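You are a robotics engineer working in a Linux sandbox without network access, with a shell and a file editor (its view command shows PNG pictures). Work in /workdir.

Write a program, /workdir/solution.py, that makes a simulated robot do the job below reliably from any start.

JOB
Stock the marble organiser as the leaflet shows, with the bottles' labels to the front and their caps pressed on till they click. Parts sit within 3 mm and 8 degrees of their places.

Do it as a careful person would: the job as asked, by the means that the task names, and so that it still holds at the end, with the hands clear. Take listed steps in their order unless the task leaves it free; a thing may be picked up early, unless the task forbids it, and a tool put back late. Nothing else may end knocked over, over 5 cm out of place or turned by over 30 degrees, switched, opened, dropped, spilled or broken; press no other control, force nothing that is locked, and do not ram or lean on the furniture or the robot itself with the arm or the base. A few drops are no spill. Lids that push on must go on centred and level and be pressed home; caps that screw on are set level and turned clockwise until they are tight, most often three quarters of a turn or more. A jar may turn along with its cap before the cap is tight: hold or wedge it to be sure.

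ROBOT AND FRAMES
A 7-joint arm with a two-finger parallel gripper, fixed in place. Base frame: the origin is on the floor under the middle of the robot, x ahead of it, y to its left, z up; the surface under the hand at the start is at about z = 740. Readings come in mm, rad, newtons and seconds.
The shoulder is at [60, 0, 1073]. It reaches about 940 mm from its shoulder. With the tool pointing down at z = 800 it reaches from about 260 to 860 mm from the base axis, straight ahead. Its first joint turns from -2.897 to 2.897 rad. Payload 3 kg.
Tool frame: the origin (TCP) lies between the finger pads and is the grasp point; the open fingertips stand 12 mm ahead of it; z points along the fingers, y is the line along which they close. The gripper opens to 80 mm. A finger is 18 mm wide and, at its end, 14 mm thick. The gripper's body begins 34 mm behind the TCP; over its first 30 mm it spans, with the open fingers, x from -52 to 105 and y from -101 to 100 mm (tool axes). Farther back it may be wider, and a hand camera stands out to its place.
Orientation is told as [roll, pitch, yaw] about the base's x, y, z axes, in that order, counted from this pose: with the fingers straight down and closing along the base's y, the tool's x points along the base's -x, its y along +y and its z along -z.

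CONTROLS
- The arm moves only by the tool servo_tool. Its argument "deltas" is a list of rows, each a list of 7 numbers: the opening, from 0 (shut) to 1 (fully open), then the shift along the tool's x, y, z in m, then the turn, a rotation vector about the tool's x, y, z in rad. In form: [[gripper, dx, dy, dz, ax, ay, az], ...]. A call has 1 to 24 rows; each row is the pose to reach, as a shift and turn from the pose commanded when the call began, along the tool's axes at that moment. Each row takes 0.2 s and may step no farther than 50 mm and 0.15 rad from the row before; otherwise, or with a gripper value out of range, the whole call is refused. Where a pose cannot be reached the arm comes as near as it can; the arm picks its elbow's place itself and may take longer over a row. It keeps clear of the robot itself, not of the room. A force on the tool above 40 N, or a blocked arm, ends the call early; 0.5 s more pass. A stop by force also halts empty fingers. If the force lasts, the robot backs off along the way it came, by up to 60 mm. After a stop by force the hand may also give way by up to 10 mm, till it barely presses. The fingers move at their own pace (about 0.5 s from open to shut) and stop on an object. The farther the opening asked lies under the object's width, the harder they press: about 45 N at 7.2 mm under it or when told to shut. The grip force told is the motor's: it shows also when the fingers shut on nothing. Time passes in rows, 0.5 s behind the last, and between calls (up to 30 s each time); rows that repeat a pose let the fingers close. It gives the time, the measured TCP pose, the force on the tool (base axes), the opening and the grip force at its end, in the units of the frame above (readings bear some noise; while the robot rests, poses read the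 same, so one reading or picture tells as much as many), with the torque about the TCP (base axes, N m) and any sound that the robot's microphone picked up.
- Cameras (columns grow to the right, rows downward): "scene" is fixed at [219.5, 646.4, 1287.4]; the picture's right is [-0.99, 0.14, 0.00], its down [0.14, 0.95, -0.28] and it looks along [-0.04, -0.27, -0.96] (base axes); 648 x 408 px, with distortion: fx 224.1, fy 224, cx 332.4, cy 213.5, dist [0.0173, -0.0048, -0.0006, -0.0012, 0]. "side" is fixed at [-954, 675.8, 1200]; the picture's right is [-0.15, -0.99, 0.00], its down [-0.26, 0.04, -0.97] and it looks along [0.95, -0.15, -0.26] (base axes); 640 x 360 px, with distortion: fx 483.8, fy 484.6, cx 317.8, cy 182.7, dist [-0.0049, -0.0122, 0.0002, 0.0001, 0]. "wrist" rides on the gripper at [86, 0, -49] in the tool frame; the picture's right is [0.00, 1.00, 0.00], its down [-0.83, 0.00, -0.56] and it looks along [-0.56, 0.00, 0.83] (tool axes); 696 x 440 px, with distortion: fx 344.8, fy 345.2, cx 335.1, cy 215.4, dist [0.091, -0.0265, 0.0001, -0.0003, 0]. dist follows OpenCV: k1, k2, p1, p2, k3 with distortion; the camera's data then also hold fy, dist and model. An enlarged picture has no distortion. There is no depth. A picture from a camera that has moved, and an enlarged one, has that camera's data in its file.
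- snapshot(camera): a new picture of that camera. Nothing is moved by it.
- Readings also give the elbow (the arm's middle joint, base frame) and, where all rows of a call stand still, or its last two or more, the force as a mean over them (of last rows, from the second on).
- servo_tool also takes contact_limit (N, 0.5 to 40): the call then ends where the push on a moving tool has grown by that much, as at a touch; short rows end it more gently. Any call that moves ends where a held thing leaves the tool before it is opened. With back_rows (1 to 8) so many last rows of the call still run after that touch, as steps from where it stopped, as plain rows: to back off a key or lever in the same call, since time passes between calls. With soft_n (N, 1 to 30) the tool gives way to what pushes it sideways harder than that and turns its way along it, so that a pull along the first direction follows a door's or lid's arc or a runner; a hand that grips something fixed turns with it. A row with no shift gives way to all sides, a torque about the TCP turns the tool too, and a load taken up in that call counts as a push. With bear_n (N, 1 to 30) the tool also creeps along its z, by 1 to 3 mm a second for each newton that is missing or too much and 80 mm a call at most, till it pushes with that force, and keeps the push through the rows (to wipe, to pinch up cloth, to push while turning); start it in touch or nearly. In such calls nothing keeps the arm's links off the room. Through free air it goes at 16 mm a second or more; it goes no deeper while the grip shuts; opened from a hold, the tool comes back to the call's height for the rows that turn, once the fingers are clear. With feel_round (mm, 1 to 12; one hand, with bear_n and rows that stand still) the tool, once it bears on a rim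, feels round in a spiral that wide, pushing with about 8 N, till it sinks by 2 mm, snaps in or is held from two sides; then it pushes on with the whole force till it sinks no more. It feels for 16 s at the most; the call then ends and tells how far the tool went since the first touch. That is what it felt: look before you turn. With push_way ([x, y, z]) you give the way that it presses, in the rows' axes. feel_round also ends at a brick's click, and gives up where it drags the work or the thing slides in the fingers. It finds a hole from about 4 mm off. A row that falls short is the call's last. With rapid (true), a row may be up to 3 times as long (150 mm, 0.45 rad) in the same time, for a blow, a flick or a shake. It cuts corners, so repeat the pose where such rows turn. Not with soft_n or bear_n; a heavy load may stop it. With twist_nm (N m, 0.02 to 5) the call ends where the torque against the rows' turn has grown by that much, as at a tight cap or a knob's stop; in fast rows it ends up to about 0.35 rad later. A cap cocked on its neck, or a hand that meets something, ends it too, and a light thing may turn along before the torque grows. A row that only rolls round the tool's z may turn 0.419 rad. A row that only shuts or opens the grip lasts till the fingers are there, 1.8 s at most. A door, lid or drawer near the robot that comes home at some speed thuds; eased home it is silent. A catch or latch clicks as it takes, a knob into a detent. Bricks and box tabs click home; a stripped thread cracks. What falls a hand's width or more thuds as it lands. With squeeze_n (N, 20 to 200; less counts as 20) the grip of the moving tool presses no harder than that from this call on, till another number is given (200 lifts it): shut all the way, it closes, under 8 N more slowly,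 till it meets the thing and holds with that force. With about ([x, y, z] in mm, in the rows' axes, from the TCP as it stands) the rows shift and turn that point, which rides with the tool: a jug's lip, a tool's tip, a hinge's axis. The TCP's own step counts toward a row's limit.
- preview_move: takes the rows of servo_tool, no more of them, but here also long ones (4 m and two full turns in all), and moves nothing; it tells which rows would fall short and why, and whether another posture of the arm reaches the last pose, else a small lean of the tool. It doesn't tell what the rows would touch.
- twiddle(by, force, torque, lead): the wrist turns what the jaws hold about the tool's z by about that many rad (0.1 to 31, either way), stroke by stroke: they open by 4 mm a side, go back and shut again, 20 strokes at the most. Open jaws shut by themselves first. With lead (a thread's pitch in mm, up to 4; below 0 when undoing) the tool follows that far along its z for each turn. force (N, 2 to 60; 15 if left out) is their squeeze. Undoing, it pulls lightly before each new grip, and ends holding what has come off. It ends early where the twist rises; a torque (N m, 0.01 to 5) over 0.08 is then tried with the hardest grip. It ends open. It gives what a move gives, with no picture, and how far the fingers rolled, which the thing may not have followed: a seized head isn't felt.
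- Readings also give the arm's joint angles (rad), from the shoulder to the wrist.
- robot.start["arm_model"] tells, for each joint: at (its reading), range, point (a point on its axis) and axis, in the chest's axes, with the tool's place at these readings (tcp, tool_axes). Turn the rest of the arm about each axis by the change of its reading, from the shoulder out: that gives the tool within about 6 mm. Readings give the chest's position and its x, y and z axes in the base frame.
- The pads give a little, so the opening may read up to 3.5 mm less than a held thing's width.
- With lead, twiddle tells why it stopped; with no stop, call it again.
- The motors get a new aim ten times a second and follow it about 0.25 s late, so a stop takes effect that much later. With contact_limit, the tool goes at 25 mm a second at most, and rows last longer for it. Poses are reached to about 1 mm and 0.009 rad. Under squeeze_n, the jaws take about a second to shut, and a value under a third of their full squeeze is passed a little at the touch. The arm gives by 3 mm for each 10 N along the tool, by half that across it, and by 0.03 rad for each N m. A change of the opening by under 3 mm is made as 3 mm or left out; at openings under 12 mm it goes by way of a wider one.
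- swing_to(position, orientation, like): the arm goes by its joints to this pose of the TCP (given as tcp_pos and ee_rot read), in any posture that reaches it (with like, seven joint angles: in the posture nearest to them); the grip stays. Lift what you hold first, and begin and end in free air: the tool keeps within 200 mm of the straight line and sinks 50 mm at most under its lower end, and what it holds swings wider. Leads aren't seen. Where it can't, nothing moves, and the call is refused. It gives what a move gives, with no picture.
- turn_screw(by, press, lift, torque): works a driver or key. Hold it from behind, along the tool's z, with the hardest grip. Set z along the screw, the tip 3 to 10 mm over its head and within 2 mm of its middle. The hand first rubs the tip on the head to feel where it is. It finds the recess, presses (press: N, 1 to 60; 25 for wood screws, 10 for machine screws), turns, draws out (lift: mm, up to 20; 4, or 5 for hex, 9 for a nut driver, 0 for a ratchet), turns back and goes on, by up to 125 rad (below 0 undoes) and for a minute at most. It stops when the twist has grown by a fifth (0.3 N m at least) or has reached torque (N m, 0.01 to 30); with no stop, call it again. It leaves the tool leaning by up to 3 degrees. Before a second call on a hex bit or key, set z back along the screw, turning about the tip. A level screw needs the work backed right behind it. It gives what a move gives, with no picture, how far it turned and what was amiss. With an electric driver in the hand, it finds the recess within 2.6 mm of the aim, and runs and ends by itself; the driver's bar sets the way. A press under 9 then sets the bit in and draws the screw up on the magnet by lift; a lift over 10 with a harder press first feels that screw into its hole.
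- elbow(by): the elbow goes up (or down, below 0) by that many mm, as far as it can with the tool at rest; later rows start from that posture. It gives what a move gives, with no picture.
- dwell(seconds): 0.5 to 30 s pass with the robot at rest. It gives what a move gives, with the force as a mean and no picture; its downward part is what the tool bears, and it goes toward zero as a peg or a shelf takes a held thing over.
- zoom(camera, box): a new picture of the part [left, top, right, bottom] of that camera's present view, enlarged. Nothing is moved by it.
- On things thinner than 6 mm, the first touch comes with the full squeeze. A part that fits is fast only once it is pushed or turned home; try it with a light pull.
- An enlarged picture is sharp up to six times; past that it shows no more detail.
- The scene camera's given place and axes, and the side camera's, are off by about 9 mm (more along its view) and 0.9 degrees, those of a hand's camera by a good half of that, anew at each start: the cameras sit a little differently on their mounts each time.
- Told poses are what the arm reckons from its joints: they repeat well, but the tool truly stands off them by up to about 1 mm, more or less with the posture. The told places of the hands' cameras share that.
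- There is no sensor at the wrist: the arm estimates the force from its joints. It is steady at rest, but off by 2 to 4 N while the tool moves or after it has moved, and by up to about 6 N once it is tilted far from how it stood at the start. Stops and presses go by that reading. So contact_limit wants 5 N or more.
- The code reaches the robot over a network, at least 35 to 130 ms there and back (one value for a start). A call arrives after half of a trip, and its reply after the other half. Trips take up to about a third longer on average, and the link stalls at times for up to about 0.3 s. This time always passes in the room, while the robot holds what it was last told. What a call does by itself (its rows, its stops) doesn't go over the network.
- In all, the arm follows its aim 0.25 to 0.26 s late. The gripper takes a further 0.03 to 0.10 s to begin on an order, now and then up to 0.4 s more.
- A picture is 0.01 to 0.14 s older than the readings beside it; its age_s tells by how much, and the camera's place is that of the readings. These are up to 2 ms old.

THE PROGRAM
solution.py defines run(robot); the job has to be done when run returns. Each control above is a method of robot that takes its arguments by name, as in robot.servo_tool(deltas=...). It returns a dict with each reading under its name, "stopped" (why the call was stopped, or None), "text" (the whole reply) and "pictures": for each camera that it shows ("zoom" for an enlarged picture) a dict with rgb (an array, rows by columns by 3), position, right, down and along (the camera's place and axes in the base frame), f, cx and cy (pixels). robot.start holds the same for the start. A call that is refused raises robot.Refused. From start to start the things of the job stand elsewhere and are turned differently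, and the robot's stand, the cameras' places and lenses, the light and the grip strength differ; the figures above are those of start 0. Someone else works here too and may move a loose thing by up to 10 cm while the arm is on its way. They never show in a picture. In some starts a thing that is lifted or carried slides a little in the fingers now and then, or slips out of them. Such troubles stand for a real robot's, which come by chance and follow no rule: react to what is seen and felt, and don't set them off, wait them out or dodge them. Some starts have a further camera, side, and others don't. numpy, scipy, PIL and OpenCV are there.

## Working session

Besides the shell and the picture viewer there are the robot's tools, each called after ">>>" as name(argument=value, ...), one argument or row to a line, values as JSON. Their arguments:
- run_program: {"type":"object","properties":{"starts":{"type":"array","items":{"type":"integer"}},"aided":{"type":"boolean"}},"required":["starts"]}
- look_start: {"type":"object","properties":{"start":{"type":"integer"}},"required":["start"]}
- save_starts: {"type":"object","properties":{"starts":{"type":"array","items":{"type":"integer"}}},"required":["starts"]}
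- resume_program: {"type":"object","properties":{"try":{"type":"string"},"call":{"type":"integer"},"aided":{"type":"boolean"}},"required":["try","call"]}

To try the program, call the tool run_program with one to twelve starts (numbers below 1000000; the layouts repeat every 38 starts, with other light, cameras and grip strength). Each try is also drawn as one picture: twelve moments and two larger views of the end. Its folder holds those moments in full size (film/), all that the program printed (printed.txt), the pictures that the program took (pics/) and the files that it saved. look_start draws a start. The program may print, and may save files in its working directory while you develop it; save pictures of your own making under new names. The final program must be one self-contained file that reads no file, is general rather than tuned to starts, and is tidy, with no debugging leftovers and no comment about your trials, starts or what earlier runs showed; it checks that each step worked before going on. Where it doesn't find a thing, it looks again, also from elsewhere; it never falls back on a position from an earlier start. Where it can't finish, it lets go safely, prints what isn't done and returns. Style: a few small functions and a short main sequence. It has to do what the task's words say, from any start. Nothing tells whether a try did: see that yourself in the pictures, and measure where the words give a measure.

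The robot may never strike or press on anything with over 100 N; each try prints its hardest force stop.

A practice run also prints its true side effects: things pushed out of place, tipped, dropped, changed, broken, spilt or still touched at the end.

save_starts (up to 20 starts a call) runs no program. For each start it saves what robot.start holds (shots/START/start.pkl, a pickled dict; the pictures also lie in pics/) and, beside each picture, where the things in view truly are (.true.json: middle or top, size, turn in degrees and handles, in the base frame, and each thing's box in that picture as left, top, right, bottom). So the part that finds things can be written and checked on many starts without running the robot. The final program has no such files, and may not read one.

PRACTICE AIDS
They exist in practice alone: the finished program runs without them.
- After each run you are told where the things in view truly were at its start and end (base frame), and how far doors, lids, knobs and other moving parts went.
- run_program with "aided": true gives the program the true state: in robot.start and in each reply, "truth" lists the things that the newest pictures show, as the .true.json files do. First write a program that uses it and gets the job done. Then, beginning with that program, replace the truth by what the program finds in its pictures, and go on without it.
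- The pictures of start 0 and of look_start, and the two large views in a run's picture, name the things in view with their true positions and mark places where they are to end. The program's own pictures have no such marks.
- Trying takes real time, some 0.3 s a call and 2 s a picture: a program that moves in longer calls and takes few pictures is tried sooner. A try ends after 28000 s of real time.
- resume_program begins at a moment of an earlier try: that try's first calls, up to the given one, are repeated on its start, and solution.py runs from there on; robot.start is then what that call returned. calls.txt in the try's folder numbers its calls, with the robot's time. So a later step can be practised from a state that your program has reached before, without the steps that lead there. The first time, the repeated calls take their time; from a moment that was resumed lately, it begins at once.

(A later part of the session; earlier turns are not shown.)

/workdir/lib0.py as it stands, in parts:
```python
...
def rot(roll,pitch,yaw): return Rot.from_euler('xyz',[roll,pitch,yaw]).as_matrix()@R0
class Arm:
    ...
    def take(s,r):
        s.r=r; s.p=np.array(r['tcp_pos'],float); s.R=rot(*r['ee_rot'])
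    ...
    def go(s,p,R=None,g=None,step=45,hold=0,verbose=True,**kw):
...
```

View /workdir/v/a.png

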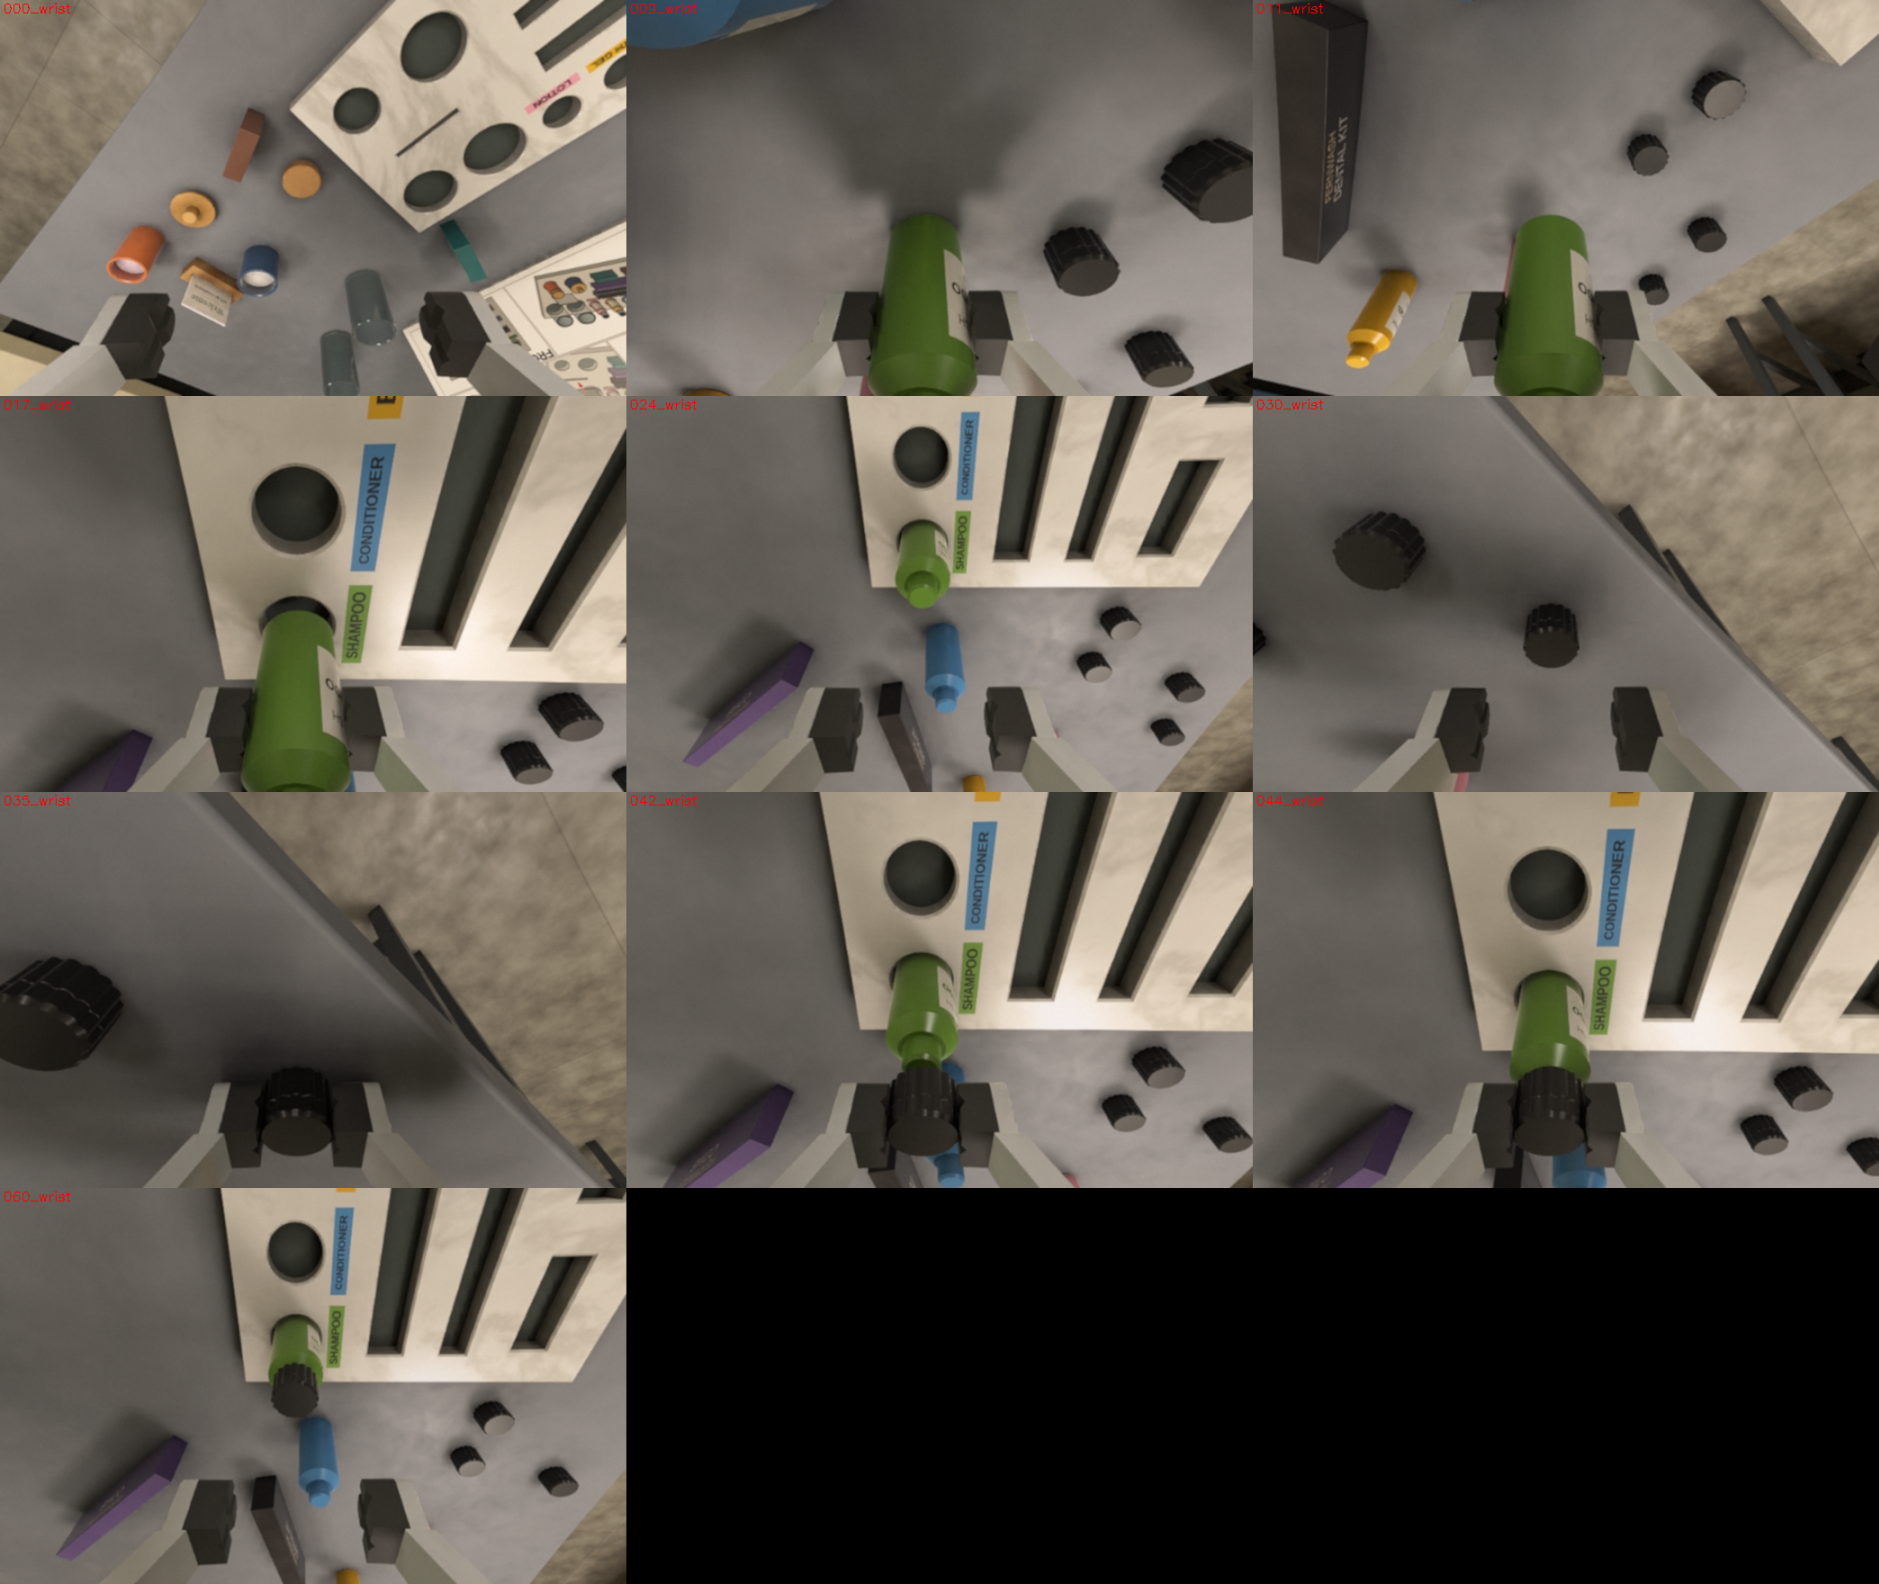

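```bash
cd /workdir; tail -3 runs/007*/calls.txt; cat lib0.py > solution.py; cat >> solution.py <<'E'
def run(robot):
    a=Arm(robot); a.take(robot.dwell(seconds=0.5)); a.cp,a.cR=a.p.copy(),a.R.copy()
    W=np.array([396.5,525]);
    a.go([*W,850],g=0,hold=2)
    r=a.go([*W,815],contact_limit=6)
    for i in range(14):
        r=a.go(a.cp-[0,0,1.5]); 
        if len(r.keys())>15 or r['stopped']: print(r['text'].split('\n')[-3:]); print(r.keys())
        if r['stopped']: break
    a.go([*W,880],g=0.5); robot.snapshot(camera='wrist')
    a.go([500,100,950],rot(0,0,0),g=1)
    for flip in (0,1):
      if flip: a.go([500,100,950],rot(0,0,2));a.go([500,100,950],rot(0,0,np.pi))
      for z in (755,810):
        for tilt in (0,10,20,30,40,50):
            lo,hi=750,950
            R=rot(0,np.radians(tilt if flip else -tilt),np.pi*flip)
            for k in range(7):
                m=(lo+hi)/2; d=a.cR.T@(np.array([60+m,0,z])-a.cp)/1000; w=Rot.from_matrix(a.cR.T@R).as_rotvec()
                t=robot.preview_move(deltas=[[1,*map(float,d),*map(float,w)]])['text']
                if 'fall short' in t and not t.startswith('no'): hi=m; bad=t
                else: lo=m; good=t
            th=np.radians(tilt); wz=z+206.9*np.cos(th)-88*np.sin(th); wr=lo-206.9*np.sin(th)-88*np.cos(th)
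            print(flip,z,tilt,lo,np.hypot(wr,wz-1073).round(1),bad[:150])
    print(good)
E
```

```text
49 54.7 s servo_tool
50 55.7 s servo_tool
51 55.8 s snapshot
```

>>> resume_program(
  try="runs/007_start5",
  call=50,
)

```text
start 5: the program ran to its end; ended at 98 s after 190 calls; force stops 1, the hardest at 42 N; side effects: none; picture: runs/008_start5/film.png
truly, at the start (base frame, mm): small shampoo bottle middle [226.0, 566.0, 774.0], turned -10.0 degrees; small conditioner bottle middle [322.0, 578.0, 774.0], turned -126.0 degrees; small bath gel bottle middle [124.0, 714.0, 774.0], turned -35.0 degrees; small lotion bottle middle [143.0, 600.0, 774.0], turned 11.0 degrees; dental kit carton middle [251.0, 694.0, 757.0], turned 146.0 degrees; comb carton middle [396.0, 740.0, 760.0], turned 89.0 degrees; shower cap carton middle [523.0, 134.0, 766.0], turned 155.0 degrees; sewing kit carton middle [667.0, 383.0, 762.0], turned -147.0 degrees; smoked glass middle [750.0, 276.0, 779.0], turned -31.0 degrees; smoked glass middle [890.0, 245.0, 779.0], turned -126.0 degrees; cotton pad jar middle [702.0, 134.0, 762.0], turned -46.0 degrees; bamboo lid middle [614.0, 63.0, 752.0], turned -62.0 degrees; bath salts jar middle [665.0, -6.0, 767.0], turned 75.0 degrees; cork stopper middle [570.0, 189.0, 750.0], turned -49.0 degrees; welcome card middle [739.0, 67.0, 772.0], turned 45.0 degrees; black bottle cap middle [83.0, 505.0, 748.0], turned -78.0 degrees
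truly, at the end (base frame, mm): small shampoo bottle middle [398.0, 526.0, 780.0], turned -44.0 degrees; small conditioner bottle middle [322.0, 578.0, 774.0], turned -126.0 degrees; small bath gel bottle middle [124.0, 714.0, 774.0], turned -35.0 degrees; small lotion bottle middle [143.0, 600.0, 774.0], turned 11.0 degrees; dental kit carton middle [251.0, 694.0, 757.0], turned 146.0 degrees; comb carton middle [396.0, 740.0, 760.0], turned 89.0 degrees; shower cap carton middle [523.0, 134.0, 766.0], turned 155.0 degrees; sewing kit carton middle [667.0, 383.0, 762.0], turned -147.0 degrees; smoked glass middle [750.0, 276.0, 779.0], turned -31.0 degrees; smoked glass middle [890.0, 245.0, 779.0], turned -126.0 degrees; cotton pad jar middle [702.0, 134.0, 762.0], turned -46.0 degrees; bamboo lid middle [614.0, 63.0, 752.0], turned -62.0 degrees; bath salts jar middle [665.0, -6.0, 767.0], turned 75.0 degrees; cork stopper middle [570.0, 189.0, 750.0], turned -49.0 degrees; welcome card middle [739.0, 67.0, 772.0], turned 45.0 degrees; black bottle cap middle [398.0, 526.0, 812.0], turned -32.0 degrees
hed; short by 3.0 mm and 0.0 rad; no clear posture reaches the last pose from here)
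0 810 50 909.375 721.8 would fall short: row 1 (row 1: the arm is stretched; short by 4.0 mm and 0.0 rad; no clear posture reaches the last pose from here)
go [500 100 950] -> [499.5, 99.8, 948.0] [0.0, -0.005, 1.998] err [-0.5 -0.2 -2. ] [ 0.005  0.002 -0.002] F [-0.9, 1.8, -0.3] gap 80.1 0.1 None t 87.8 []
go [500 100 950] -> [499.4, 99.5, 947.9] [0.0, -0.003, -3.138] err [-0.6 -0.5 -2.1] [-0.     0.003  0.004] F [-0.2, 4.2, 1.0] gap 80.1 0.2 None t 90.2 []
1 755 0 801.5625 722.2 would fall short: row 1 (row 1: the arm is stretched; short by 4.0 mm and 0.0 rad; no clear posture reaches the last pose from here; it does with the 
1 755 10 832.8125 721.9 would fall short: row 1 (row 1: the arm is stretched; short by 5.0 mm and 0.0 rad; no clear posture reaches the last pose from here)
1 755 20 857.8125 720.9 would fall short: row 1 (row 1: the arm is stretched; short by 3.0 mm and 0.0 rad; no clear posture reaches the last pose from here)
1 755 30 878.125 722.0 would fall short: row 1 (row 1: the arm is stretched; short by 5.0 mm and 0.0 rad; no clear posture reaches the last pose from here)
1 755 40 889.0625 721.8 would fall short: row 1 (row 1: the arm is stretched; short by 4.0 mm and 0.0 rad; no clear posture reaches the last pose from here)
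1 755 50 890.625 721.2 would fall short: row 1 (row 1: the arm is stretched; short by 3.0 mm and 0.0 rad; no clear posture reaches the last pose from here)
1 810 0 807.8125 722.0 would fall short: row 1 (row 1: the arm is stretched; short by 4.0 mm and 0.0 rad; no clear posture reaches the last pose from here; it does with the 
1 810 10 840.625 721.9 would fall short: row 1 (row 1: the arm is stretched; short by 4.0 mm and 0.0 rad; no clear posture reaches the last pose from here; it does with the 
1 810 20 868.75 722.1 would fall short: row 1 (row 1: the arm is stretched; short by 4.0 mm and 0.0 rad; no clear posture reaches the last pose from here)
1 810 30 889.0625 720.8 would fall short: row 1 (row 1: the arm is stretched; short by 3.0 mm and 0.0 rad; no clear posture reaches the last pose from here)
1 810 40 904.6875 722.5 would fall short: row 1 (row 1: the arm is stretched; short by 5.0 mm and 0.0 rad; no clear posture reaches the last pose from here)
1 810 50 909.375 721.8 would fall short: row 1 (row 1: the arm is stretched; short by 4.0 mm and 0.0 rad; no clear posture reaches the last pose from here)
every row is in reach
```

```bash
cd /workdir; cat runs/008*/printed.txt | cut -c1-260
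```

```text
go [396.5 525.  850. ] -> [396.2, 525.2, 850.3] [-0.002, 0.002, 2.361] err [-0.3  0.2  0.3] [0. 0. 0.] F [0.9, 3.0, 0.3] gap 0.0 26.0 None t 58.0 []
go [396.5 525.  815. ] -> [396.4, 525.3, 832.4] [-0.002, 0.002, 2.361] err [-0.1  0.3 17.4] [0. 0. 0.] F [0.8, 2.1, 1.1] gap 0.0 25.6 stopped in row 1: the force on the tool changed by as much as was asked; the commanded pose now lies on the row's line, as far
time_s: 59.7
tcp_pos: [396.4, 525.3, 832.4]
ee_rot: [-0.002, 0.002, 2.361]
ft_force: [0.8, 2.1, 1.1]
torque: [-0.3, 0.08, -0.09]
finger_gap: 0.0
finger_force: 25.6
joint angles: [0.747, 0.583, 0.262, 1.927, -0.239, 0.661, -1.204]
elbow: [222.0, 179.0, 1293.1]
joints allow a turn about the tool's z of: [4.014, -2.793]
chest position: [0.0, 0.1, 1072.9]
chest axes: [[1.0, 0.0, 0.0], [0.0, 1.0, 0.0], [0.0, 0.0, 1.0]]
stopped in row 1: the force on the tool changed by as much as was asked; the commanded pose now lies on the row's line, as far along as the tool got
go [396.4 525.3 830.9] -> [396.5, 525.5, 832.3] [-0.002, 0.002, 2.361] err [0.1 0.2 1.4] [0. 0. 0.] F [0.4, 1.7, 4.3] gap 0.0 25.2 None t 60.5 []
go [396.4 525.3 829.4] -> [396.3, 525.7, 832.3] [-0.003, 0.002, 2.361] err [-0.1  0.4  2.9] [ 0.001 -0.001  0.   ] F [0.5, 1.1, 6.8] gap 0.0 25.3 None t 61.3 []
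go [396.4 525.3 827.9] -> [396.2, 525.8, 832.2] [-0.003, 0.002, 2.361] err [-0.2  0.5  4.3] [ 0.001 -0.001  0.   ] F [0.7, 1.2, 7.9] gap 0.0 25.6 None t 62.1 []
go [396.4 525.3 826.4] -> [397.0, 526.5, 832.5] [-0.003, 0.002, 2.361] err [0.6 1.2 6.1] [ 0.001 -0.001  0.   ] F [-0.4, 0.2, 12.3] gap 0.0 25.8 None t 62.9 []
go [396.4 525.3 824.9] -> [397.1, 526.2, 832.4] [-0.005, 0.001, 2.361] err [0.7 0.9 7.5] [ 0.003 -0.001  0.   ] F [-1.1, 0.5, 14.0] gap 0.0 26.1 None t 63.7 []
go [396.4 525.3 823.4] -> [397.4, 526.4, 832.3] [-0.005, 0.001, 2.361] err [1.  1.1 8.9] [ 0.003 -0.001  0.   ] F [-1.4, -0.1, 17.8] gap 0.0 25.6 None t 64.5 []
go [396.4 525.3 821.9] -> [397.2, 526.4, 832.3] [-0.007, 0.002, 2.361] err [ 0.8  1.1 10.4] [ 0.004 -0.004  0.   ] F [-0.9, 0.0, 19.3] gap 0.0 25.4 None t 65.3 []
go [396.4 525.3 820.4] -> [397.4, 526.7, 832.3] [-0.009, 0.002, 2.361] err [ 1.   1.4 11.9] [ 0.005 -0.005  0.   ] F [-1.5, -1.3, 23.1] gap 0.0 25.6 None t 66.1 []
go [396.4 525.3 818.9] -> [397.5, 526.8, 832.2] [-0.009, 0.002, 2.361] err [ 1.1  1.5 13.3] [ 0.005 -0.005  0.   ] F [-1.7, -1.8, 24.9] gap 0.0 25.5 None t 66.9 []
go [396.4 525.3 817.4] -> [397.8, 527.0, 832.2] [-0.009, 0.002, 2.361] err [ 1.4  1.7 14.8] [ 0.005 -0.005  0.   ] F [-2.5, -3.1, 28.7] gap 0.0 25.5 None t 67.7 []
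go [396.4 525.3 815.9] -> [398.0, 527.2, 832.2] [-0.009, 0.003, 2.361] err [ 1.6  1.9 16.3] [ 0.004 -0.006  0.   ] F [-2.9, -3.7, 31.0] gap 0.0 25.2 None t 68.5 []
go [396.4 525.3 814.4] -> [398.2, 527.5, 832.2] [-0.009, 0.003, 2.361] err [ 1.8  2.2 17.8] [ 0.004 -0.006  0.   ] F [-3.6, -4.7, 34.9] gap 0.0 25.7 None t 69.3 []
go [396.4 525.3 812.9] -> [397.8, 527.7, 832.1] [-0.01, 0.003, 2.361] err [ 1.4  2.4 19.2] [ 0.005 -0.006  0.   ] F [-2.9, -4.9, 36.7] gap 0.0 25.8 None t 70.1 []
go [396.4 525.3 811.4] -> [398.6, 528.4, 832.5] [-0.009, 0.005, 2.361] err [ 2.2  3.1 21.1] [ 0.003 -0.007  0.   ] F [0.5, 2.5, 5.5] gap 0.0 0.8 stopped in row 1: the force on the tool passed its limit at 42 N (the readings are from after the stop); the comman
time_s: 71.1
tcp_pos: [398.6, 528.4, 832.5]
ee_rot: [-0.009, 0.005, 2.361]
ft_force: [0.5, 2.5, 5.5]
torque: [-0.52, 0.11, -0.05]
finger_gap: 0.0
finger_force: 0.8
joint angles: [0.749, 0.59, 0.262, 1.916, -0.248, 0.658, -1.197]
elbow: [223.0, 180.0, 1291.0]
joints allow a turn about the tool's z of: [4.014, -2.793]
chest position: [-0.4, -0.1, 1072.9]
chest axes: [[1.0, 0.0, 0.0002], [0.0, 1.0, 0.0001], [-0.0002, -0.0001, 1.0]]
stops so far: 1, the hardest at 42 N
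stopped in row 1: the force on the tool passed its limit at 42 N (the readings are from after the stop); the commanded pose is now the measured one
['chest axes: [[1.0, 0.0, 0.0002], [0.0, 1.0, 0.0001], [-0.0002, -0.0001, 1.0]]', 'stops so far: 1, the hardest at 42 N', 'stopped in row 1: the force on the tool passed its limit at 42 N (the readings are from after the stop); the commanded pose is now the me
dict_keys(['stopped', 'text', 'time_s', 'tcp_pos', 'ee_rot', 'ft_force', 'torque', 'finger_gap', 'finger_force', 'joint angles', 'elbow', "joints allow a turn about the tool's z of", 'chest position', 'chest axes', 'stops so far', 'stopped in row 1', 'pictures
go [396.5 525.  880. ] -> [396.3, 524.3, 878.9] [-0.011, 0.005, 2.36] err [-0.2 -0.7 -1.1] [ 0.001 -0.001 -0.001] F [0.6, 1.3, 0.2] gap 40.2 0.0 None t 72.2 []
go [500 100 950] -> [499.5, 99.5, 948.1] [0.002, 0.005, -0.002] err [-0.5 -0.5 -1.9] [ 0.002  0.005 -0.002] F [0.7, 3.6, 0.2] gap 80.1 0.0 None t 76.3 []
0 755 0 801.5625 722.2 would fall short: row 1 (row 1: the arm is stretched; short by 5.0 mm and 0.0 rad; no clear posture reaches the last pose from here; it does with the 
0 755 10 832.8125 721.9 would fall short: row 1 (row 1: the arm is stretched; short by 4.0 mm and 0.0 rad; no clear posture reaches the last pose from here)
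0 755 20 859.375 722.5 would fall short: row 1 (row 1: the arm is stretched; short by 5.0 mm and 0.0 rad; no clear posture reaches the last pose from here)
0 755 30 878.125 722.0 would fall short: row 1 (row 1: the arm is stretched; short by 4.0 mm and 0.0 rad; no clear posture reaches the last pose from here)
0 755 40 889.0625 721.8 would fall short: row 1 (row 1: the arm is stretched; short by 5.0 mm and 0.0 rad; no clear posture reaches the last pose from here)
0 755 50 890.625 721.2 would fall short: row 1 (row 1: the arm is stretched; short by 3.0 mm and 0.0 rad; no clear posture reaches the last pose from here)
0 810 0 807.8125 722.0 would fall short: row 1 (row 1: the arm is stretched; short by 4.0 mm and 0.0 rad; no clear posture reaches the last pose from here; it does with the 
0 810 10 840.625 721.9 would fall short: row 1 (row 1: the arm is stretched; short by 4.0 mm and 0.0 rad; no clear posture reaches the last pose from here; it does with the 
0 810 20 868.75 722.1 would fall short: row 1 (row 1: the arm is stretched; short by 4.0 mm and 0.0 rad; no clear posture reaches the last pose from here)
0 810 30 890.625 722.4 would fall short: row 1 (row 1: the arm is stretched; short by 5.0 mm and 0.0 rad; no clear posture reaches the last pose from here)
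0 810 40 903.125 720.9 would fall short: row 1 (row 1: the arm is stretched; short by 3.0 mm and 0.0 rad; no clear posture reaches the last pose from here)
0 810 50 909.375 721.8 would fall short: row 1 (row 1: the arm is stretched; short by 4.0 mm and 0.0 rad; no clear posture reaches the last pose from here)
go [500 100 950] -> [499.5, 99.8, 948.0] [0.0, -0.005, 1.998] err [-0.5 -0.2 -2. ] [ 0.005  0.002 -0.002] F [-0.9, 1.8, -0.3] gap 80.1 0.1 None t 87.8 []
go [500 100 950] -> [499.4, 99.5, 947.9] [0.0, -0.003, -3.138] err [-0.6 -0.5 -2.1] [-0.     0.003  0.004] F [-0.2, 4.2, 1.0] gap 80.1 0.2 None t 90.2 []
1 755 0 801.5625 722.2 would fall short: row 1 (row 1: the arm is stretched; short by 4.0 mm and 0.0 rad; no clear posture reaches the last pose from here; it does with the 
1 755 10 832.8125 721.9 would fall short: row 1 (row 1: the arm is stretched; short by 5.0 mm and 0.0 rad; no clear posture reaches the last pose from here)
1 755 20 857.8125 720.9 would fall short: row 1 (row 1: the arm is stretched; short by 3.0 mm and 0.0 rad; no clear posture reaches the last pose from here)
1 755 30 878.125 722.0 would fall short: row 1 (row 1: the arm is stretched; short by 5.0 mm and 0.0 rad; no clear posture reaches the last pose from here)
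1 755 40 889.0625 721.8 would fall short: row 1 (row 1: the arm is stretched; short by 4.0 mm and 0.0 rad; no clear posture reaches the last pose from here)
1 755 50 890.625 721.2 would fall short: row 1 (row 1: the arm is stretched; short by 3.0 mm and 0.0 rad; no clear posture reaches the last pose from here)
1 810 0 807.8125 722.0 would fall short: row 1 (row 1: the arm is stretched; short by 4.0 mm and 0.0 rad; no clear posture reaches the last pose from here; it does with the 
1 810 10 840.625 721.9 would fall short: row 1 (row 1: the arm is stretched; short by 4.0 mm and 0.0 rad; no clear posture reaches the last pose from here; it does with the 
1 810 20 868.75 722.1 would fall short: row 1 (row 1: the arm is stretched; short by 4.0 mm and 0.0 rad; no clear posture reaches the last pose from here)
1 810 30 889.0625 720.8 would fall short: row 1 (row 1: the arm is stretched; short by 3.0 mm and 0.0 rad; no clear posture reaches the last pose from here)
1 810 40 904.6875 722.5 would fall short: row 1 (row 1: the arm is stretched; short by 5.0 mm and 0.0 rad; no clear posture reaches the last pose from here)
1 810 50 909.375 721.8 would fall short: row 1 (row 1: the arm is stretched; short by 4.0 mm and 0.0 rad; no clear posture reaches the last pose from here)
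every row is in reach
```

```bash
cd /workdir; sed -n 33,40p runs/007*/calls.txt; cat lib0.py > solution.py; cat >> solution.py <<'E'
def extra(r): 
    x=[l for l in r['text'].split('\n') if not l.startswith(('time_s','tcp','ee_','ft_','torque','finger','joint','elbow','chest','mean'))]
    if x: print('   EXTRA',x,[k for k in r if k not in ('text','pictures')][12:])
def run(robot):
    a=Arm(robot); a.take(robot.dwell(seconds=0.5)); a.cp,a.cR=a.p.copy(),a.R.copy()
    W=np.array([396.0,524.7]);
    r=a.go([*W,800],contact_limit=6); extra(r)
    for i in range(14):
        r=a.go(a.cp-[0,0,1.5]); extra(r)
    a.go(a.cp+[0,0,10]);r=a.go(a.cp+[0,0,20]);extra(r)
    robot.snapshot(camera='wrist')
    r=a.go(a.cp-[0,0,30],contact_limit=6);extra(r)
E
```

```text
33 41.8 s servo_tool
34 42.6 s servo_tool
35 42.7 s snapshot
36 44.3 s servo_tool
37 44.4 s snapshot
38 45.2 s servo_tool
39 46.0 s servo_tool
40 46.8 s servo_tool
```

>>> resume_program(
  try="runs/007_start5",
  call=34,
)

```text
start 5: the program ran to its end; ended at 61 s after 20 calls; force stops 0; side effects: hk shampoo cap is still touched; picture: runs/009_start5/film.png
truly, at the start (base frame, mm): small shampoo bottle middle [226.0, 566.0, 774.0], turned -10.0 degrees; small conditioner bottle middle [322.0, 578.0, 774.0], turned -126.0 degrees; small bath gel bottle middle [124.0, 714.0, 774.0], turned -35.0 degrees; small lotion bottle middle [143.0, 600.0, 774.0], turned 11.0 degrees; dental kit carton middle [251.0, 694.0, 757.0], turned 146.0 degrees; comb carton middle [396.0, 740.0, 760.0], turned 89.0 degrees; shower cap carton middle [523.0, 134.0, 766.0], turned 155.0 degrees; sewing kit carton middle [667.0, 383.0, 762.0], turned -147.0 degrees; smoked glass middle [750.0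, 276.0, 779.0], turned -31.0 degrees; smoked glass middle [890.0, 245.0, 779.0], turned -126.0 degrees; cotton pad jar middle [702.0, 134.0, 762.0], turned -46.0 degrees; bamboo lid middle [614.0, 63.0, 752.0], turned -62.0 degrees; bath salts jar middle [665.0, -6.0, 767.0], turned 75.0 degrees; cork stopper middle [570.0, 189.0, 750.0], turned -49.0 degrees; welcome card middle [739.0, 67.0, 772.0], turned 45.0 degrees; black bottle cap middle [83.0, 505.0, 748.0], turned -78.0 degrees
truly, at the end (base frame, mm): small shampoo bottle middle [397.0, 525.0, 780.0], turned -45.0 degrees; small conditioner bottle middle [322.0, 578.0, 774.0], turned -126.0 degrees; small bath gel bottle middle [124.0, 714.0, 774.0], turned -35.0 degrees; small lotion bottle middle [143.0, 600.0, 774.0], turned 11.0 degrees; dental kit carton middle [251.0, 694.0, 757.0], turned 146.0 degrees; comb carton middle [396.0, 740.0, 760.0], turned 89.0 degrees; shower cap carton middle [523.0, 134.0, 766.0], turned 155.0 degrees; sewing kit carton middle [667.0, 383.0, 762.0], turned -147.0 degrees; smoked glass middle [750.0, 276.0, 779.0], turned -31.0 degrees; smoked glass middle [890.0, 245.0, 779.0], turned -126.0 degrees; cotton pad jar middle [702.0, 134.0, 762.0], turned -46.0 degrees; bamboo lid middle [614.0, 63.0, 752.0], turned -62.0 degrees; bath salts jar middle [665.0, -6.0, 767.0], turned 75.0 degrees; cork stopper middle [570.0, 189.0, 750.0], turned -49.0 degrees; welcome card middle [739.0, 67.0, 772.0], turned 45.0 degrees; black bottle cap middle [397.0, 525.0, 813.0], turned -28.0 degrees
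 0.  0.3] [0. 0. 0.] F [-0.6, 3.8, 0.3] gap 80.1 0.1 None t 51.3 []
go [396.  524.7 788. ] -> [396.2, 524.8, 788.5] [0.002, 0.004, 2.361] err [0.2 0.1 0.5] [0. 0. 0.] F [0.5, 3.5, 0.1] gap 80.1 0.0 None t 52.1 []
go [396.  524.7 786.5] -> [396.2, 525.0, 787.0] [0.002, 0.004, 2.361] err [0.2 0.3 0.5] [0. 0. 0.] F [-0.1, 3.6, 1.6] gap 80.1 0.0 None t 52.9 []
go [396.  524.7 785. ] -> [396.4, 525.2, 786.9] [0.0, 0.003, 2.362] err [0.4 0.5 1.9] [ 0.002 -0.001  0.001] F [-0.2, 3.0, 4.3] gap 80.1 0.0 None t 53.7 []
go [396.  524.7 783.5] -> [396.2, 525.3, 786.9] [0.0, 0.003, 2.36] err [0.2 0.6 3.4] [ 0.002 -0.001 -0.001] F [0.7, 2.8, 6.5] gap 80.1 0.0 None t 54.5 []
go [396.  524.7 782. ] -> [396.6, 525.3, 786.8] [-0.002, 0.002, 2.361] err [0.6 0.6 4.8] [ 0.004 -0.001  0.   ] F [-0.5, 2.6, 10.0] gap 80.1 0.1 None t 55.3 []
go [396.  524.7 780.5] -> [396.7, 525.6, 786.8] [-0.003, 0.002, 2.361] err [0.7 0.9 6.3] [ 0.005 -0.002  0.   ] F [-1.0, 1.8, 12.7] gap 80.1 0.0 None t 56.1 []
go [396.  524.7 779. ] -> [396.9, 525.8, 786.8] [-0.003, 0.002, 2.361] err [0.9 1.1 7.8] [ 0.005 -0.002  0.   ] F [-1.4, 1.5, 14.6] gap 80.1 0.0 None t 56.9 []
go [396.  524.7 789. ] -> [396.5, 524.0, 788.6] [0.002, 0.004, 2.361] err [ 0.5 -0.7 -0.4] [0. 0. 0.] F [0.8, 3.1, 0.3] gap 80.1 0.1 None t 57.7 []
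go [396.  524.7 809. ] -> [395.6, 524.8, 808.2] [0.002, 0.004, 2.361] err [-0.4  0.1 -0.8] [0. 0. 0.] F [0.4, 1.0, 1.0] gap 80.1 0.0 None t 58.5 []
go [396.  524.7 779. ] -> [396.1, 524.8, 787.3] [0.002, 0.004, 2.361] err [0.1 0.1 8.3] [0. 0. 0.] F [-1.1, 4.1, 2.5] gap 80.1 0.0 stopped in row 1: the force on the tool changed by as much as was asked; the commanded pose now lies on the row's line, as far along as the tool got t 60.5 []
time_s: 60.5
tcp_pos: [396.1, 524.8, 787.3]
ee_rot: [0.002, 0.004, 2.361]
ft_force: [-1.1, 4.1, 2.5]
torque: [-0.32, -0.14, -0.16]
finger_gap: 80.1
finger_force: 0.0
joint angles: [0.773, 0.675, 0.23, 1.906, -0.264, 0.592, -1.187]
elbow: [233.0, 195.2, 1269.0]
joints allow a turn about the tool's z of: [4.014, -2.793]
chest position: [0.0, 0.1, 1072.9]
chest axes: [[1.0, 0.0, 0.0], [0.0, 1.0, 0.0], [0.0, 0.0, 1.0]]
stopped in row 1: the force on the tool changed by as much as was asked; the commanded pose now lies on the row's line, as far along as the tool got
   EXTRA ["stopped in row 1: the force on the tool changed by as much as was asked; the commanded pose now lies on the row's line, as far along as the tool got"] ['chest axes', 'stopped in row 1']
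```

```bash
cd /workdir; grep -v -e '^chest' -e '^elbow' -e '^joint' -e '^ee_rot' -e '^time_s' runs/009*/printed.txt | cut -c1-260
```

```text
go [396.  524.7 800. ] -> [396.2, 524.6, 799.7] [0.002, 0.004, 2.361] err [ 0.2 -0.1 -0.3] [0. 0. 0.] F [0.3, 3.9, 0.4] gap 80.1 0.1 None t 45.7 []
go [396.  524.7 798.5] -> [396.2, 524.6, 798.7] [0.002, 0.004, 2.361] err [ 0.2 -0.1  0.2] [0. 0. 0.] F [-0.6, 4.0, 0.5] gap 80.1 0.0 None t 46.5 []
go [396.  524.7 797. ] -> [396.2, 524.7, 797.5] [0.002, 0.004, 2.361] err [0.2 0.  0.5] [0. 0. 0.] F [-0.6, 4.2, 0.9] gap 80.1 0.1 None t 47.3 []
go [396.  524.7 795.5] -> [396.1, 524.8, 795.9] [0.002, 0.004, 2.361] err [0.1 0.1 0.4] [0. 0. 0.] F [-0.9, 5.0, 0.2] gap 80.1 0.1 None t 48.1 []
go [396.  524.7 794. ] -> [396.3, 524.7, 794.4] [0.002, 0.004, 2.361] err [0.3 0.  0.4] [0. 0. 0.] F [-0.9, 5.3, -0.1] gap 80.1 0.0 None t 48.9 []
go [396.  524.7 792.5] -> [396.1, 524.8, 792.8] [0.002, 0.004, 2.361] err [0.1 0.1 0.3] [0. 0. 0.] F [-1.1, 4.7, -0.2] gap 80.1 0.1 None t 49.7 []
go [396.  524.7 791. ] -> [396.3, 524.8, 791.6] [0.002, 0.004, 2.361] err [0.3 0.1 0.6] [0. 0. 0.] F [-1.8, 4.5, 0.3] gap 80.1 0.2 None t 50.5 []
go [396.  524.7 789.5] -> [396.3, 524.7, 789.8] [0.002, 0.004, 2.361] err [0.3 0.  0.3] [0. 0. 0.] F [-0.6, 3.8, 0.3] gap 80.1 0.1 None t 51.3 []
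go [396.  524.7 788. ] -> [396.2, 524.8, 788.5] [0.002, 0.004, 2.361] err [0.2 0.1 0.5] [0. 0. 0.] F [0.5, 3.5, 0.1] gap 80.1 0.0 None t 52.1 []
go [396.  524.7 786.5] -> [396.2, 525.0, 787.0] [0.002, 0.004, 2.361] err [0.2 0.3 0.5] [0. 0. 0.] F [-0.1, 3.6, 1.6] gap 80.1 0.0 None t 52.9 []
go [396.  524.7 785. ] -> [396.4, 525.2, 786.9] [0.0, 0.003, 2.362] err [0.4 0.5 1.9] [ 0.002 -0.001  0.001] F [-0.2, 3.0, 4.3] gap 80.1 0.0 None t 53.7 []
go [396.  524.7 783.5] -> [396.2, 525.3, 786.9] [0.0, 0.003, 2.36] err [0.2 0.6 3.4] [ 0.002 -0.001 -0.001] F [0.7, 2.8, 6.5] gap 80.1 0.0 None t 54.5 []
go [396.  524.7 782. ] -> [396.6, 525.3, 786.8] [-0.002, 0.002, 2.361] err [0.6 0.6 4.8] [ 0.004 -0.001  0.   ] F [-0.5, 2.6, 10.0] gap 80.1 0.1 None t 55.3 []
go [396.  524.7 780.5] -> [396.7, 525.6, 786.8] [-0.003, 0.002, 2.361] err [0.7 0.9 6.3] [ 0.005 -0.002  0.   ] F [-1.0, 1.8, 12.7] gap 80.1 0.0 None t 56.1 []
go [396.  524.7 779. ] -> [396.9, 525.8, 786.8] [-0.003, 0.002, 2.361] err [0.9 1.1 7.8] [ 0.005 -0.002  0.   ] F [-1.4, 1.5, 14.6] gap 80.1 0.0 None t 56.9 []
go [396.  524.7 789. ] -> [396.5, 524.0, 788.6] [0.002, 0.004, 2.361] err [ 0.5 -0.7 -0.4] [0. 0. 0.] F [0.8, 3.1, 0.3] gap 80.1 0.1 None t 57.7 []
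go [396.  524.7 809. ] -> [395.6, 524.8, 808.2] [0.002, 0.004, 2.361] err [-0.4  0.1 -0.8] [0. 0. 0.] F [0.4, 1.0, 1.0] gap 80.1 0.0 None t 58.5 []
go [396.  524.7 779. ] -> [396.1, 524.8, 787.3] [0.002, 0.004, 2.361] err [0.1 0.1 8.3] [0. 0. 0.] F [-1.1, 4.1, 2.5] gap 80.1 0.0 stopped in row 1: the force on the tool changed by as much as was asked; the commanded pose now lies on the row's line, as far al
tcp_pos: [396.1, 524.8, 787.3]
ft_force: [-1.1, 4.1, 2.5]
torque: [-0.32, -0.14, -0.16]
finger_gap: 80.1
finger_force: 0.0
stopped in row 1: the force on the tool changed by as much as was asked; the commanded pose now lies on the row's line, as far along as the tool got
   EXTRA ["stopped in row 1: the force on the tool changed by as much as was asked; the commanded pose now lies on the row's line, as far along as the tool got"] ['chest axes', 'stopped in row 1']
```

```bash
cd /workdir; sed -i 's/a=Arm(robot); a.take/a=Arm(robot); a.g=0; a.take/' solution.py; sed -i 's/            if r\[.stopped.\]:/            if r["stopped"]:/; s/print(r\[.text.\]); s.cp/s.cp/' lib0.py solution.py; grep -n "stopped" solution.py
```

```text
23:            if verbose: print('go',np.round(p,1),'->',r['tcp_pos'],r['ee_rot'],'err',np.round(s.p-s.cp,1),np.round(Rot.from_matrix(s.R@s.cR.T).as_rotvec(),3),'F',r['ft_force'],'gap',r['finger_gap'],r['finger_force'],r['stopped'],'t',r['time_s'],list(r['pictures']))
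24:            if r["stopped"]:
```

>>> resume_program(
  try="runs/007_start5",
  call=34,
)

```text
start 5: the program ran to its end; ended at 60 s after 20 calls; force stops 0; side effects: hk shampoo is still touched; hk shampoo cap is still touched; picture: runs/010_start5/film.png
truly, at the start (base frame, mm): small shampoo bottle middle [226.0, 566.0, 774.0], turned -10.0 degrees; small conditioner bottle middle [322.0, 578.0, 774.0], turned -126.0 degrees; small bath gel bottle middle [124.0, 714.0, 774.0], turned -35.0 degrees; small lotion bottle middle [143.0, 600.0, 774.0], turned 11.0 degrees; dental kit carton middle [251.0, 694.0, 757.0], turned 146.0 degrees; comb carton middle [396.0, 740.0, 760.0], turned 89.0 degrees; shower cap carton middle [523.0, 134.0, 766.0], turned 155.0 degrees; sewing kit carton middle [667.0, 383.0, 762.0], turned -147.0 degrees; smoked glass middle [750.0, 276.0, 779.0], turned -31.0 degrees; smoked glass middle [890.0, 245.0, 779.0], turned -126.0 degrees; cotton pad jar middle [702.0, 134.0, 762.0], turned -46.0 degrees; bamboo lid middle [614.0, 63.0, 752.0], turned -62.0 degrees; bath salts jar middle [665.0, -6.0, 767.0], turned 75.0 degrees; cork stopper middle [570.0, 189.0, 750.0], turned -49.0 degrees; welcome card middle [739.0, 67.0, 772.0], turned 45.0 degrees; black bottle cap middle [83.0, 505.0, 748.0], turned -78.0 degrees
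truly, at the end (base frame, mm): small shampoo bottle middle [397.0, 524.0, 780.0], turned -44.0 degrees; small conditioner bottle middle [322.0, 578.0, 774.0], turned -126.0 degrees; small bath gel bottle middle [124.0, 714.0, 774.0], turned -35.0 degrees; small lotion bottle middle [143.0, 600.0, 774.0], turned 11.0 degrees; dental kit carton middle [251.0, 694.0, 757.0], turned 146.0 degrees; comb carton middle [396.0, 740.0, 760.0], turned 89.0 degrees; shower cap carton middle [523.0, 134.0, 766.0], turned 155.0 degrees; sewing kit carton middle [667.0, 383.0, 762.0], turned -147.0 degrees; smoked glass middle [750.0, 276.0, 779.0], turned -31.0 degrees; smoked glass middle [890.0, 245.0, 779.0], turned -126.0 degrees; cotton pad jar middle [702.0, 134.0, 762.0], turned -46.0 degrees; bamboo lid middle [614.0, 63.0, 752.0], turned -62.0 degrees; bath salts jar middle [665.0, -6.0, 767.0], turned 75.0 degrees; cork stopper middle [570.0, 189.0, 750.0], turned -49.0 degrees; welcome card middle [739.0, 67.0, 772.0], turned 45.0 degrees; black bottle cap middle [397.0, 524.0, 812.0], turned -31.0 degrees
.1 525.6 811.8] -> [396.5, 525.8, 818.9] [-0.003, 0.002, 2.361] err [0.4 0.2 7.1] [ 0.005 -0.002  0.   ] F [-1.1, 0.4, 13.6] gap 21.0 32.7 None t 49.4 []
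go [396.1 525.6 810.3] -> [397.0, 525.8, 818.7] [-0.003, 0.002, 2.361] err [0.9 0.2 8.4] [ 0.005 -0.002  0.   ] F [-1.8, -0.4, 17.1] gap 21.0 33.4 None t 50.2 []
go [396.1 525.6 808.8] -> [397.0, 526.0, 818.6] [-0.007, 0.004, 2.362] err [0.9 0.4 9.8] [ 0.006 -0.006  0.001] F [-1.3, -0.1, 18.8] gap 21.0 33.0 None t 51.0 []
go [396.1 525.6 807.3] -> [396.9, 526.5, 817.6] [-0.005, 0.004, 2.361] err [ 0.8  0.9 10.3] [ 0.005 -0.005  0.   ] F [-1.8, -1.2, 20.2] gap 21.0 32.8 None t 51.8 []
   EXTRA ['heard: snap'] ['chest axes', 'heard']
go [396.1 525.6 805.8] -> [396.9, 526.7, 817.4] [-0.005, 0.004, 2.361] err [ 0.8  1.1 11.6] [ 0.005 -0.005  0.   ] F [-2.0, -1.5, 22.8] gap 21.0 32.6 None t 52.6 []
go [396.1 525.6 804.3] -> [397.2, 526.7, 815.5] [-0.005, 0.003, 2.36] err [ 1.1  1.1 11.2] [ 0.006 -0.004 -0.001] F [-1.6, 0.4, 23.1] gap 21.0 33.1 None t 53.4 []
go [396.1 525.6 802.8] -> [397.4, 527.0, 815.3] [-0.005, 0.003, 2.362] err [ 1.3  1.4 12.5] [ 0.006 -0.004  0.001] F [-2.0, -0.3, 25.5] gap 21.0 33.1 None t 54.2 []
go [396.1 525.6 801.3] -> [396.9, 526.7, 814.4] [-0.007, 0.004, 2.36] err [ 0.8  1.1 13.1] [ 0.006 -0.006 -0.001] F [-1.5, -0.6, 26.8] gap 21.0 33.1 None t 55.0 []
go [396.1 525.6 799.8] -> [397.2, 526.9, 814.3] [-0.004, 0.004, 2.361] err [ 1.1  1.3 14.5] [ 0.004 -0.004  0.   ] F [-2.9, -2.1, 30.4] gap 21.0 33.0 None t 55.8 []
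go [396.1 525.6 798.3] -> [397.3, 526.9, 814.3] [-0.004, 0.004, 2.361] err [ 1.2  1.3 16. ] [ 0.004 -0.004  0.   ] F [-3.4, -2.8, 32.8] gap 21.0 33.0 None t 56.6 []
go [396.1 525.6 808.3] -> [396.8, 526.4, 814.4] [-0.005, 0.004, 2.361] err [0.7 0.8 6.1] [ 0.005 -0.005  0.   ] F [0.6, 2.6, 13.3] gap 21.0 33.2 None t 57.4 []
go [396.1 525.6 828.3] -> [395.5, 524.6, 827.3] [0.004, 0.003, 2.362] err [-0.6 -1.  -1. ] [-0.001  0.002  0.001] F [0.8, 1.8, -1.8] gap 21.0 32.4 None t 58.2 []
go [396.1 525.6 798.3] -> [396.1, 525.1, 814.4] [0.002, 0.003, 2.362] err [ 0.  -0.5 16.1] [0.001 0.001 0.001] F [0.2, 1.3, 0.5] gap 21.0 33.2 stopped in row 1: the force on the tool changed by as much as was asked; the commanded pose now lies on the row's line, as far along as the tool got t 59.9 []
   EXTRA ["stopped in row 1: the force on the tool changed by as much as was asked; the commanded pose now lies on the row's line, as far along as the tool got"] ['chest axes', 'stopped in row 1']
```

```bash
cd /workdir; cat runs/010*/printed.txt | cut -c1-200
```

```text
go [396.  524.7 800. ] -> [396.1, 525.6, 819.3] [0.002, 0.004, 2.361] err [ 0.1  0.9 19.3] [0. 0. 0.] F [0.0, 1.6, 1.0] gap 21.0 33.2 stopped in row 1: the force on the tool changed by as much as was 
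   EXTRA ["stopped in row 1: the force on the tool changed by as much as was asked; the commanded pose now lies on the row's line, as far along as the tool got"] ['chest axes', 'stopped in row 1']
go [396.1 525.6 817.8] -> [395.9, 525.1, 819.1] [0.002, 0.004, 2.361] err [-0.2 -0.5  1.3] [0. 0. 0.] F [0.1, 2.0, 4.3] gap 21.0 32.8 None t 46.2 []
go [396.1 525.6 816.3] -> [396.1, 525.6, 819.1] [0.002, 0.004, 2.361] err [0.  0.  2.8] [0. 0. 0.] F [0.3, 1.6, 6.9] gap 21.0 33.0 None t 47.0 []
go [396.1 525.6 814.8] -> [396.1, 525.3, 819.0] [-0.002, 0.002, 2.361] err [ 0.  -0.3  4.2] [ 0.004 -0.001  0.   ] F [-0.1, 2.2, 8.2] gap 21.0 32.6 None t 47.8 []
go [396.1 525.6 813.3] -> [396.3, 525.8, 818.9] [-0.002, 0.002, 2.361] err [0.2 0.2 5.6] [ 0.004 -0.001  0.   ] F [-0.8, 0.6, 11.7] gap 21.0 33.4 None t 48.6 []
go [396.1 525.6 811.8] -> [396.5, 525.8, 818.9] [-0.003, 0.002, 2.361] err [0.4 0.2 7.1] [ 0.005 -0.002  0.   ] F [-1.1, 0.4, 13.6] gap 21.0 32.7 None t 49.4 []
go [396.1 525.6 810.3] -> [397.0, 525.8, 818.7] [-0.003, 0.002, 2.361] err [0.9 0.2 8.4] [ 0.005 -0.002  0.   ] F [-1.8, -0.4, 17.1] gap 21.0 33.4 None t 50.2 []
go [396.1 525.6 808.8] -> [397.0, 526.0, 818.6] [-0.007, 0.004, 2.362] err [0.9 0.4 9.8] [ 0.006 -0.006  0.001] F [-1.3, -0.1, 18.8] gap 21.0 33.0 None t 51.0 []
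go [396.1 525.6 807.3] -> [396.9, 526.5, 817.6] [-0.005, 0.004, 2.361] err [ 0.8  0.9 10.3] [ 0.005 -0.005  0.   ] F [-1.8, -1.2, 20.2] gap 21.0 32.8 None t 51.8 []
   EXTRA ['heard: snap'] ['chest axes', 'heard']
go [396.1 525.6 805.8] -> [396.9, 526.7, 817.4] [-0.005, 0.004, 2.361] err [ 0.8  1.1 11.6] [ 0.005 -0.005  0.   ] F [-2.0, -1.5, 22.8] gap 21.0 32.6 None t 52.6 []
go [396.1 525.6 804.3] -> [397.2, 526.7, 815.5] [-0.005, 0.003, 2.36] err [ 1.1  1.1 11.2] [ 0.006 -0.004 -0.001] F [-1.6, 0.4, 23.1] gap 21.0 33.1 None t 53.4 []
go [396.1 525.6 802.8] -> [397.4, 527.0, 815.3] [-0.005, 0.003, 2.362] err [ 1.3  1.4 12.5] [ 0.006 -0.004  0.001] F [-2.0, -0.3, 25.5] gap 21.0 33.1 None t 54.2 []
go [396.1 525.6 801.3] -> [396.9, 526.7, 814.4] [-0.007, 0.004, 2.36] err [ 0.8  1.1 13.1] [ 0.006 -0.006 -0.001] F [-1.5, -0.6, 26.8] gap 21.0 33.1 None t 55.0 []
go [396.1 525.6 799.8] -> [397.2, 526.9, 814.3] [-0.004, 0.004, 2.361] err [ 1.1  1.3 14.5] [ 0.004 -0.004  0.   ] F [-2.9, -2.1, 30.4] gap 21.0 33.0 None t 55.8 []
go [396.1 525.6 798.3] -> [397.3, 526.9, 814.3] [-0.004, 0.004, 2.361] err [ 1.2  1.3 16. ] [ 0.004 -0.004  0.   ] F [-3.4, -2.8, 32.8] gap 21.0 33.0 None t 56.6 []
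go [396.1 525.6 808.3] -> [396.8, 526.4, 814.4] [-0.005, 0.004, 2.361] err [0.7 0.8 6.1] [ 0.005 -0.005  0.   ] F [0.6, 2.6, 13.3] gap 21.0 33.2 None t 57.4 []
go [396.1 525.6 828.3] -> [395.5, 524.6, 827.3] [0.004, 0.003, 2.362] err [-0.6 -1.  -1. ] [-0.001  0.002  0.001] F [0.8, 1.8, -1.8] gap 21.0 32.4 None t 58.2 []
go [396.1 525.6 798.3] -> [396.1, 525.1, 814.4] [0.002, 0.003, 2.362] err [ 0.  -0.5 16.1] [0.001 0.001 0.001] F [0.2, 1.3, 0.5] gap 21.0 33.2 stopped in row 1: the force on the tool changed by as muc
   EXTRA ["stopped in row 1: the force on the tool changed by as much as was asked; the commanded pose now lies on the row's line, as far along as the tool got"] ['chest axes', 'stopped in row 1']
```

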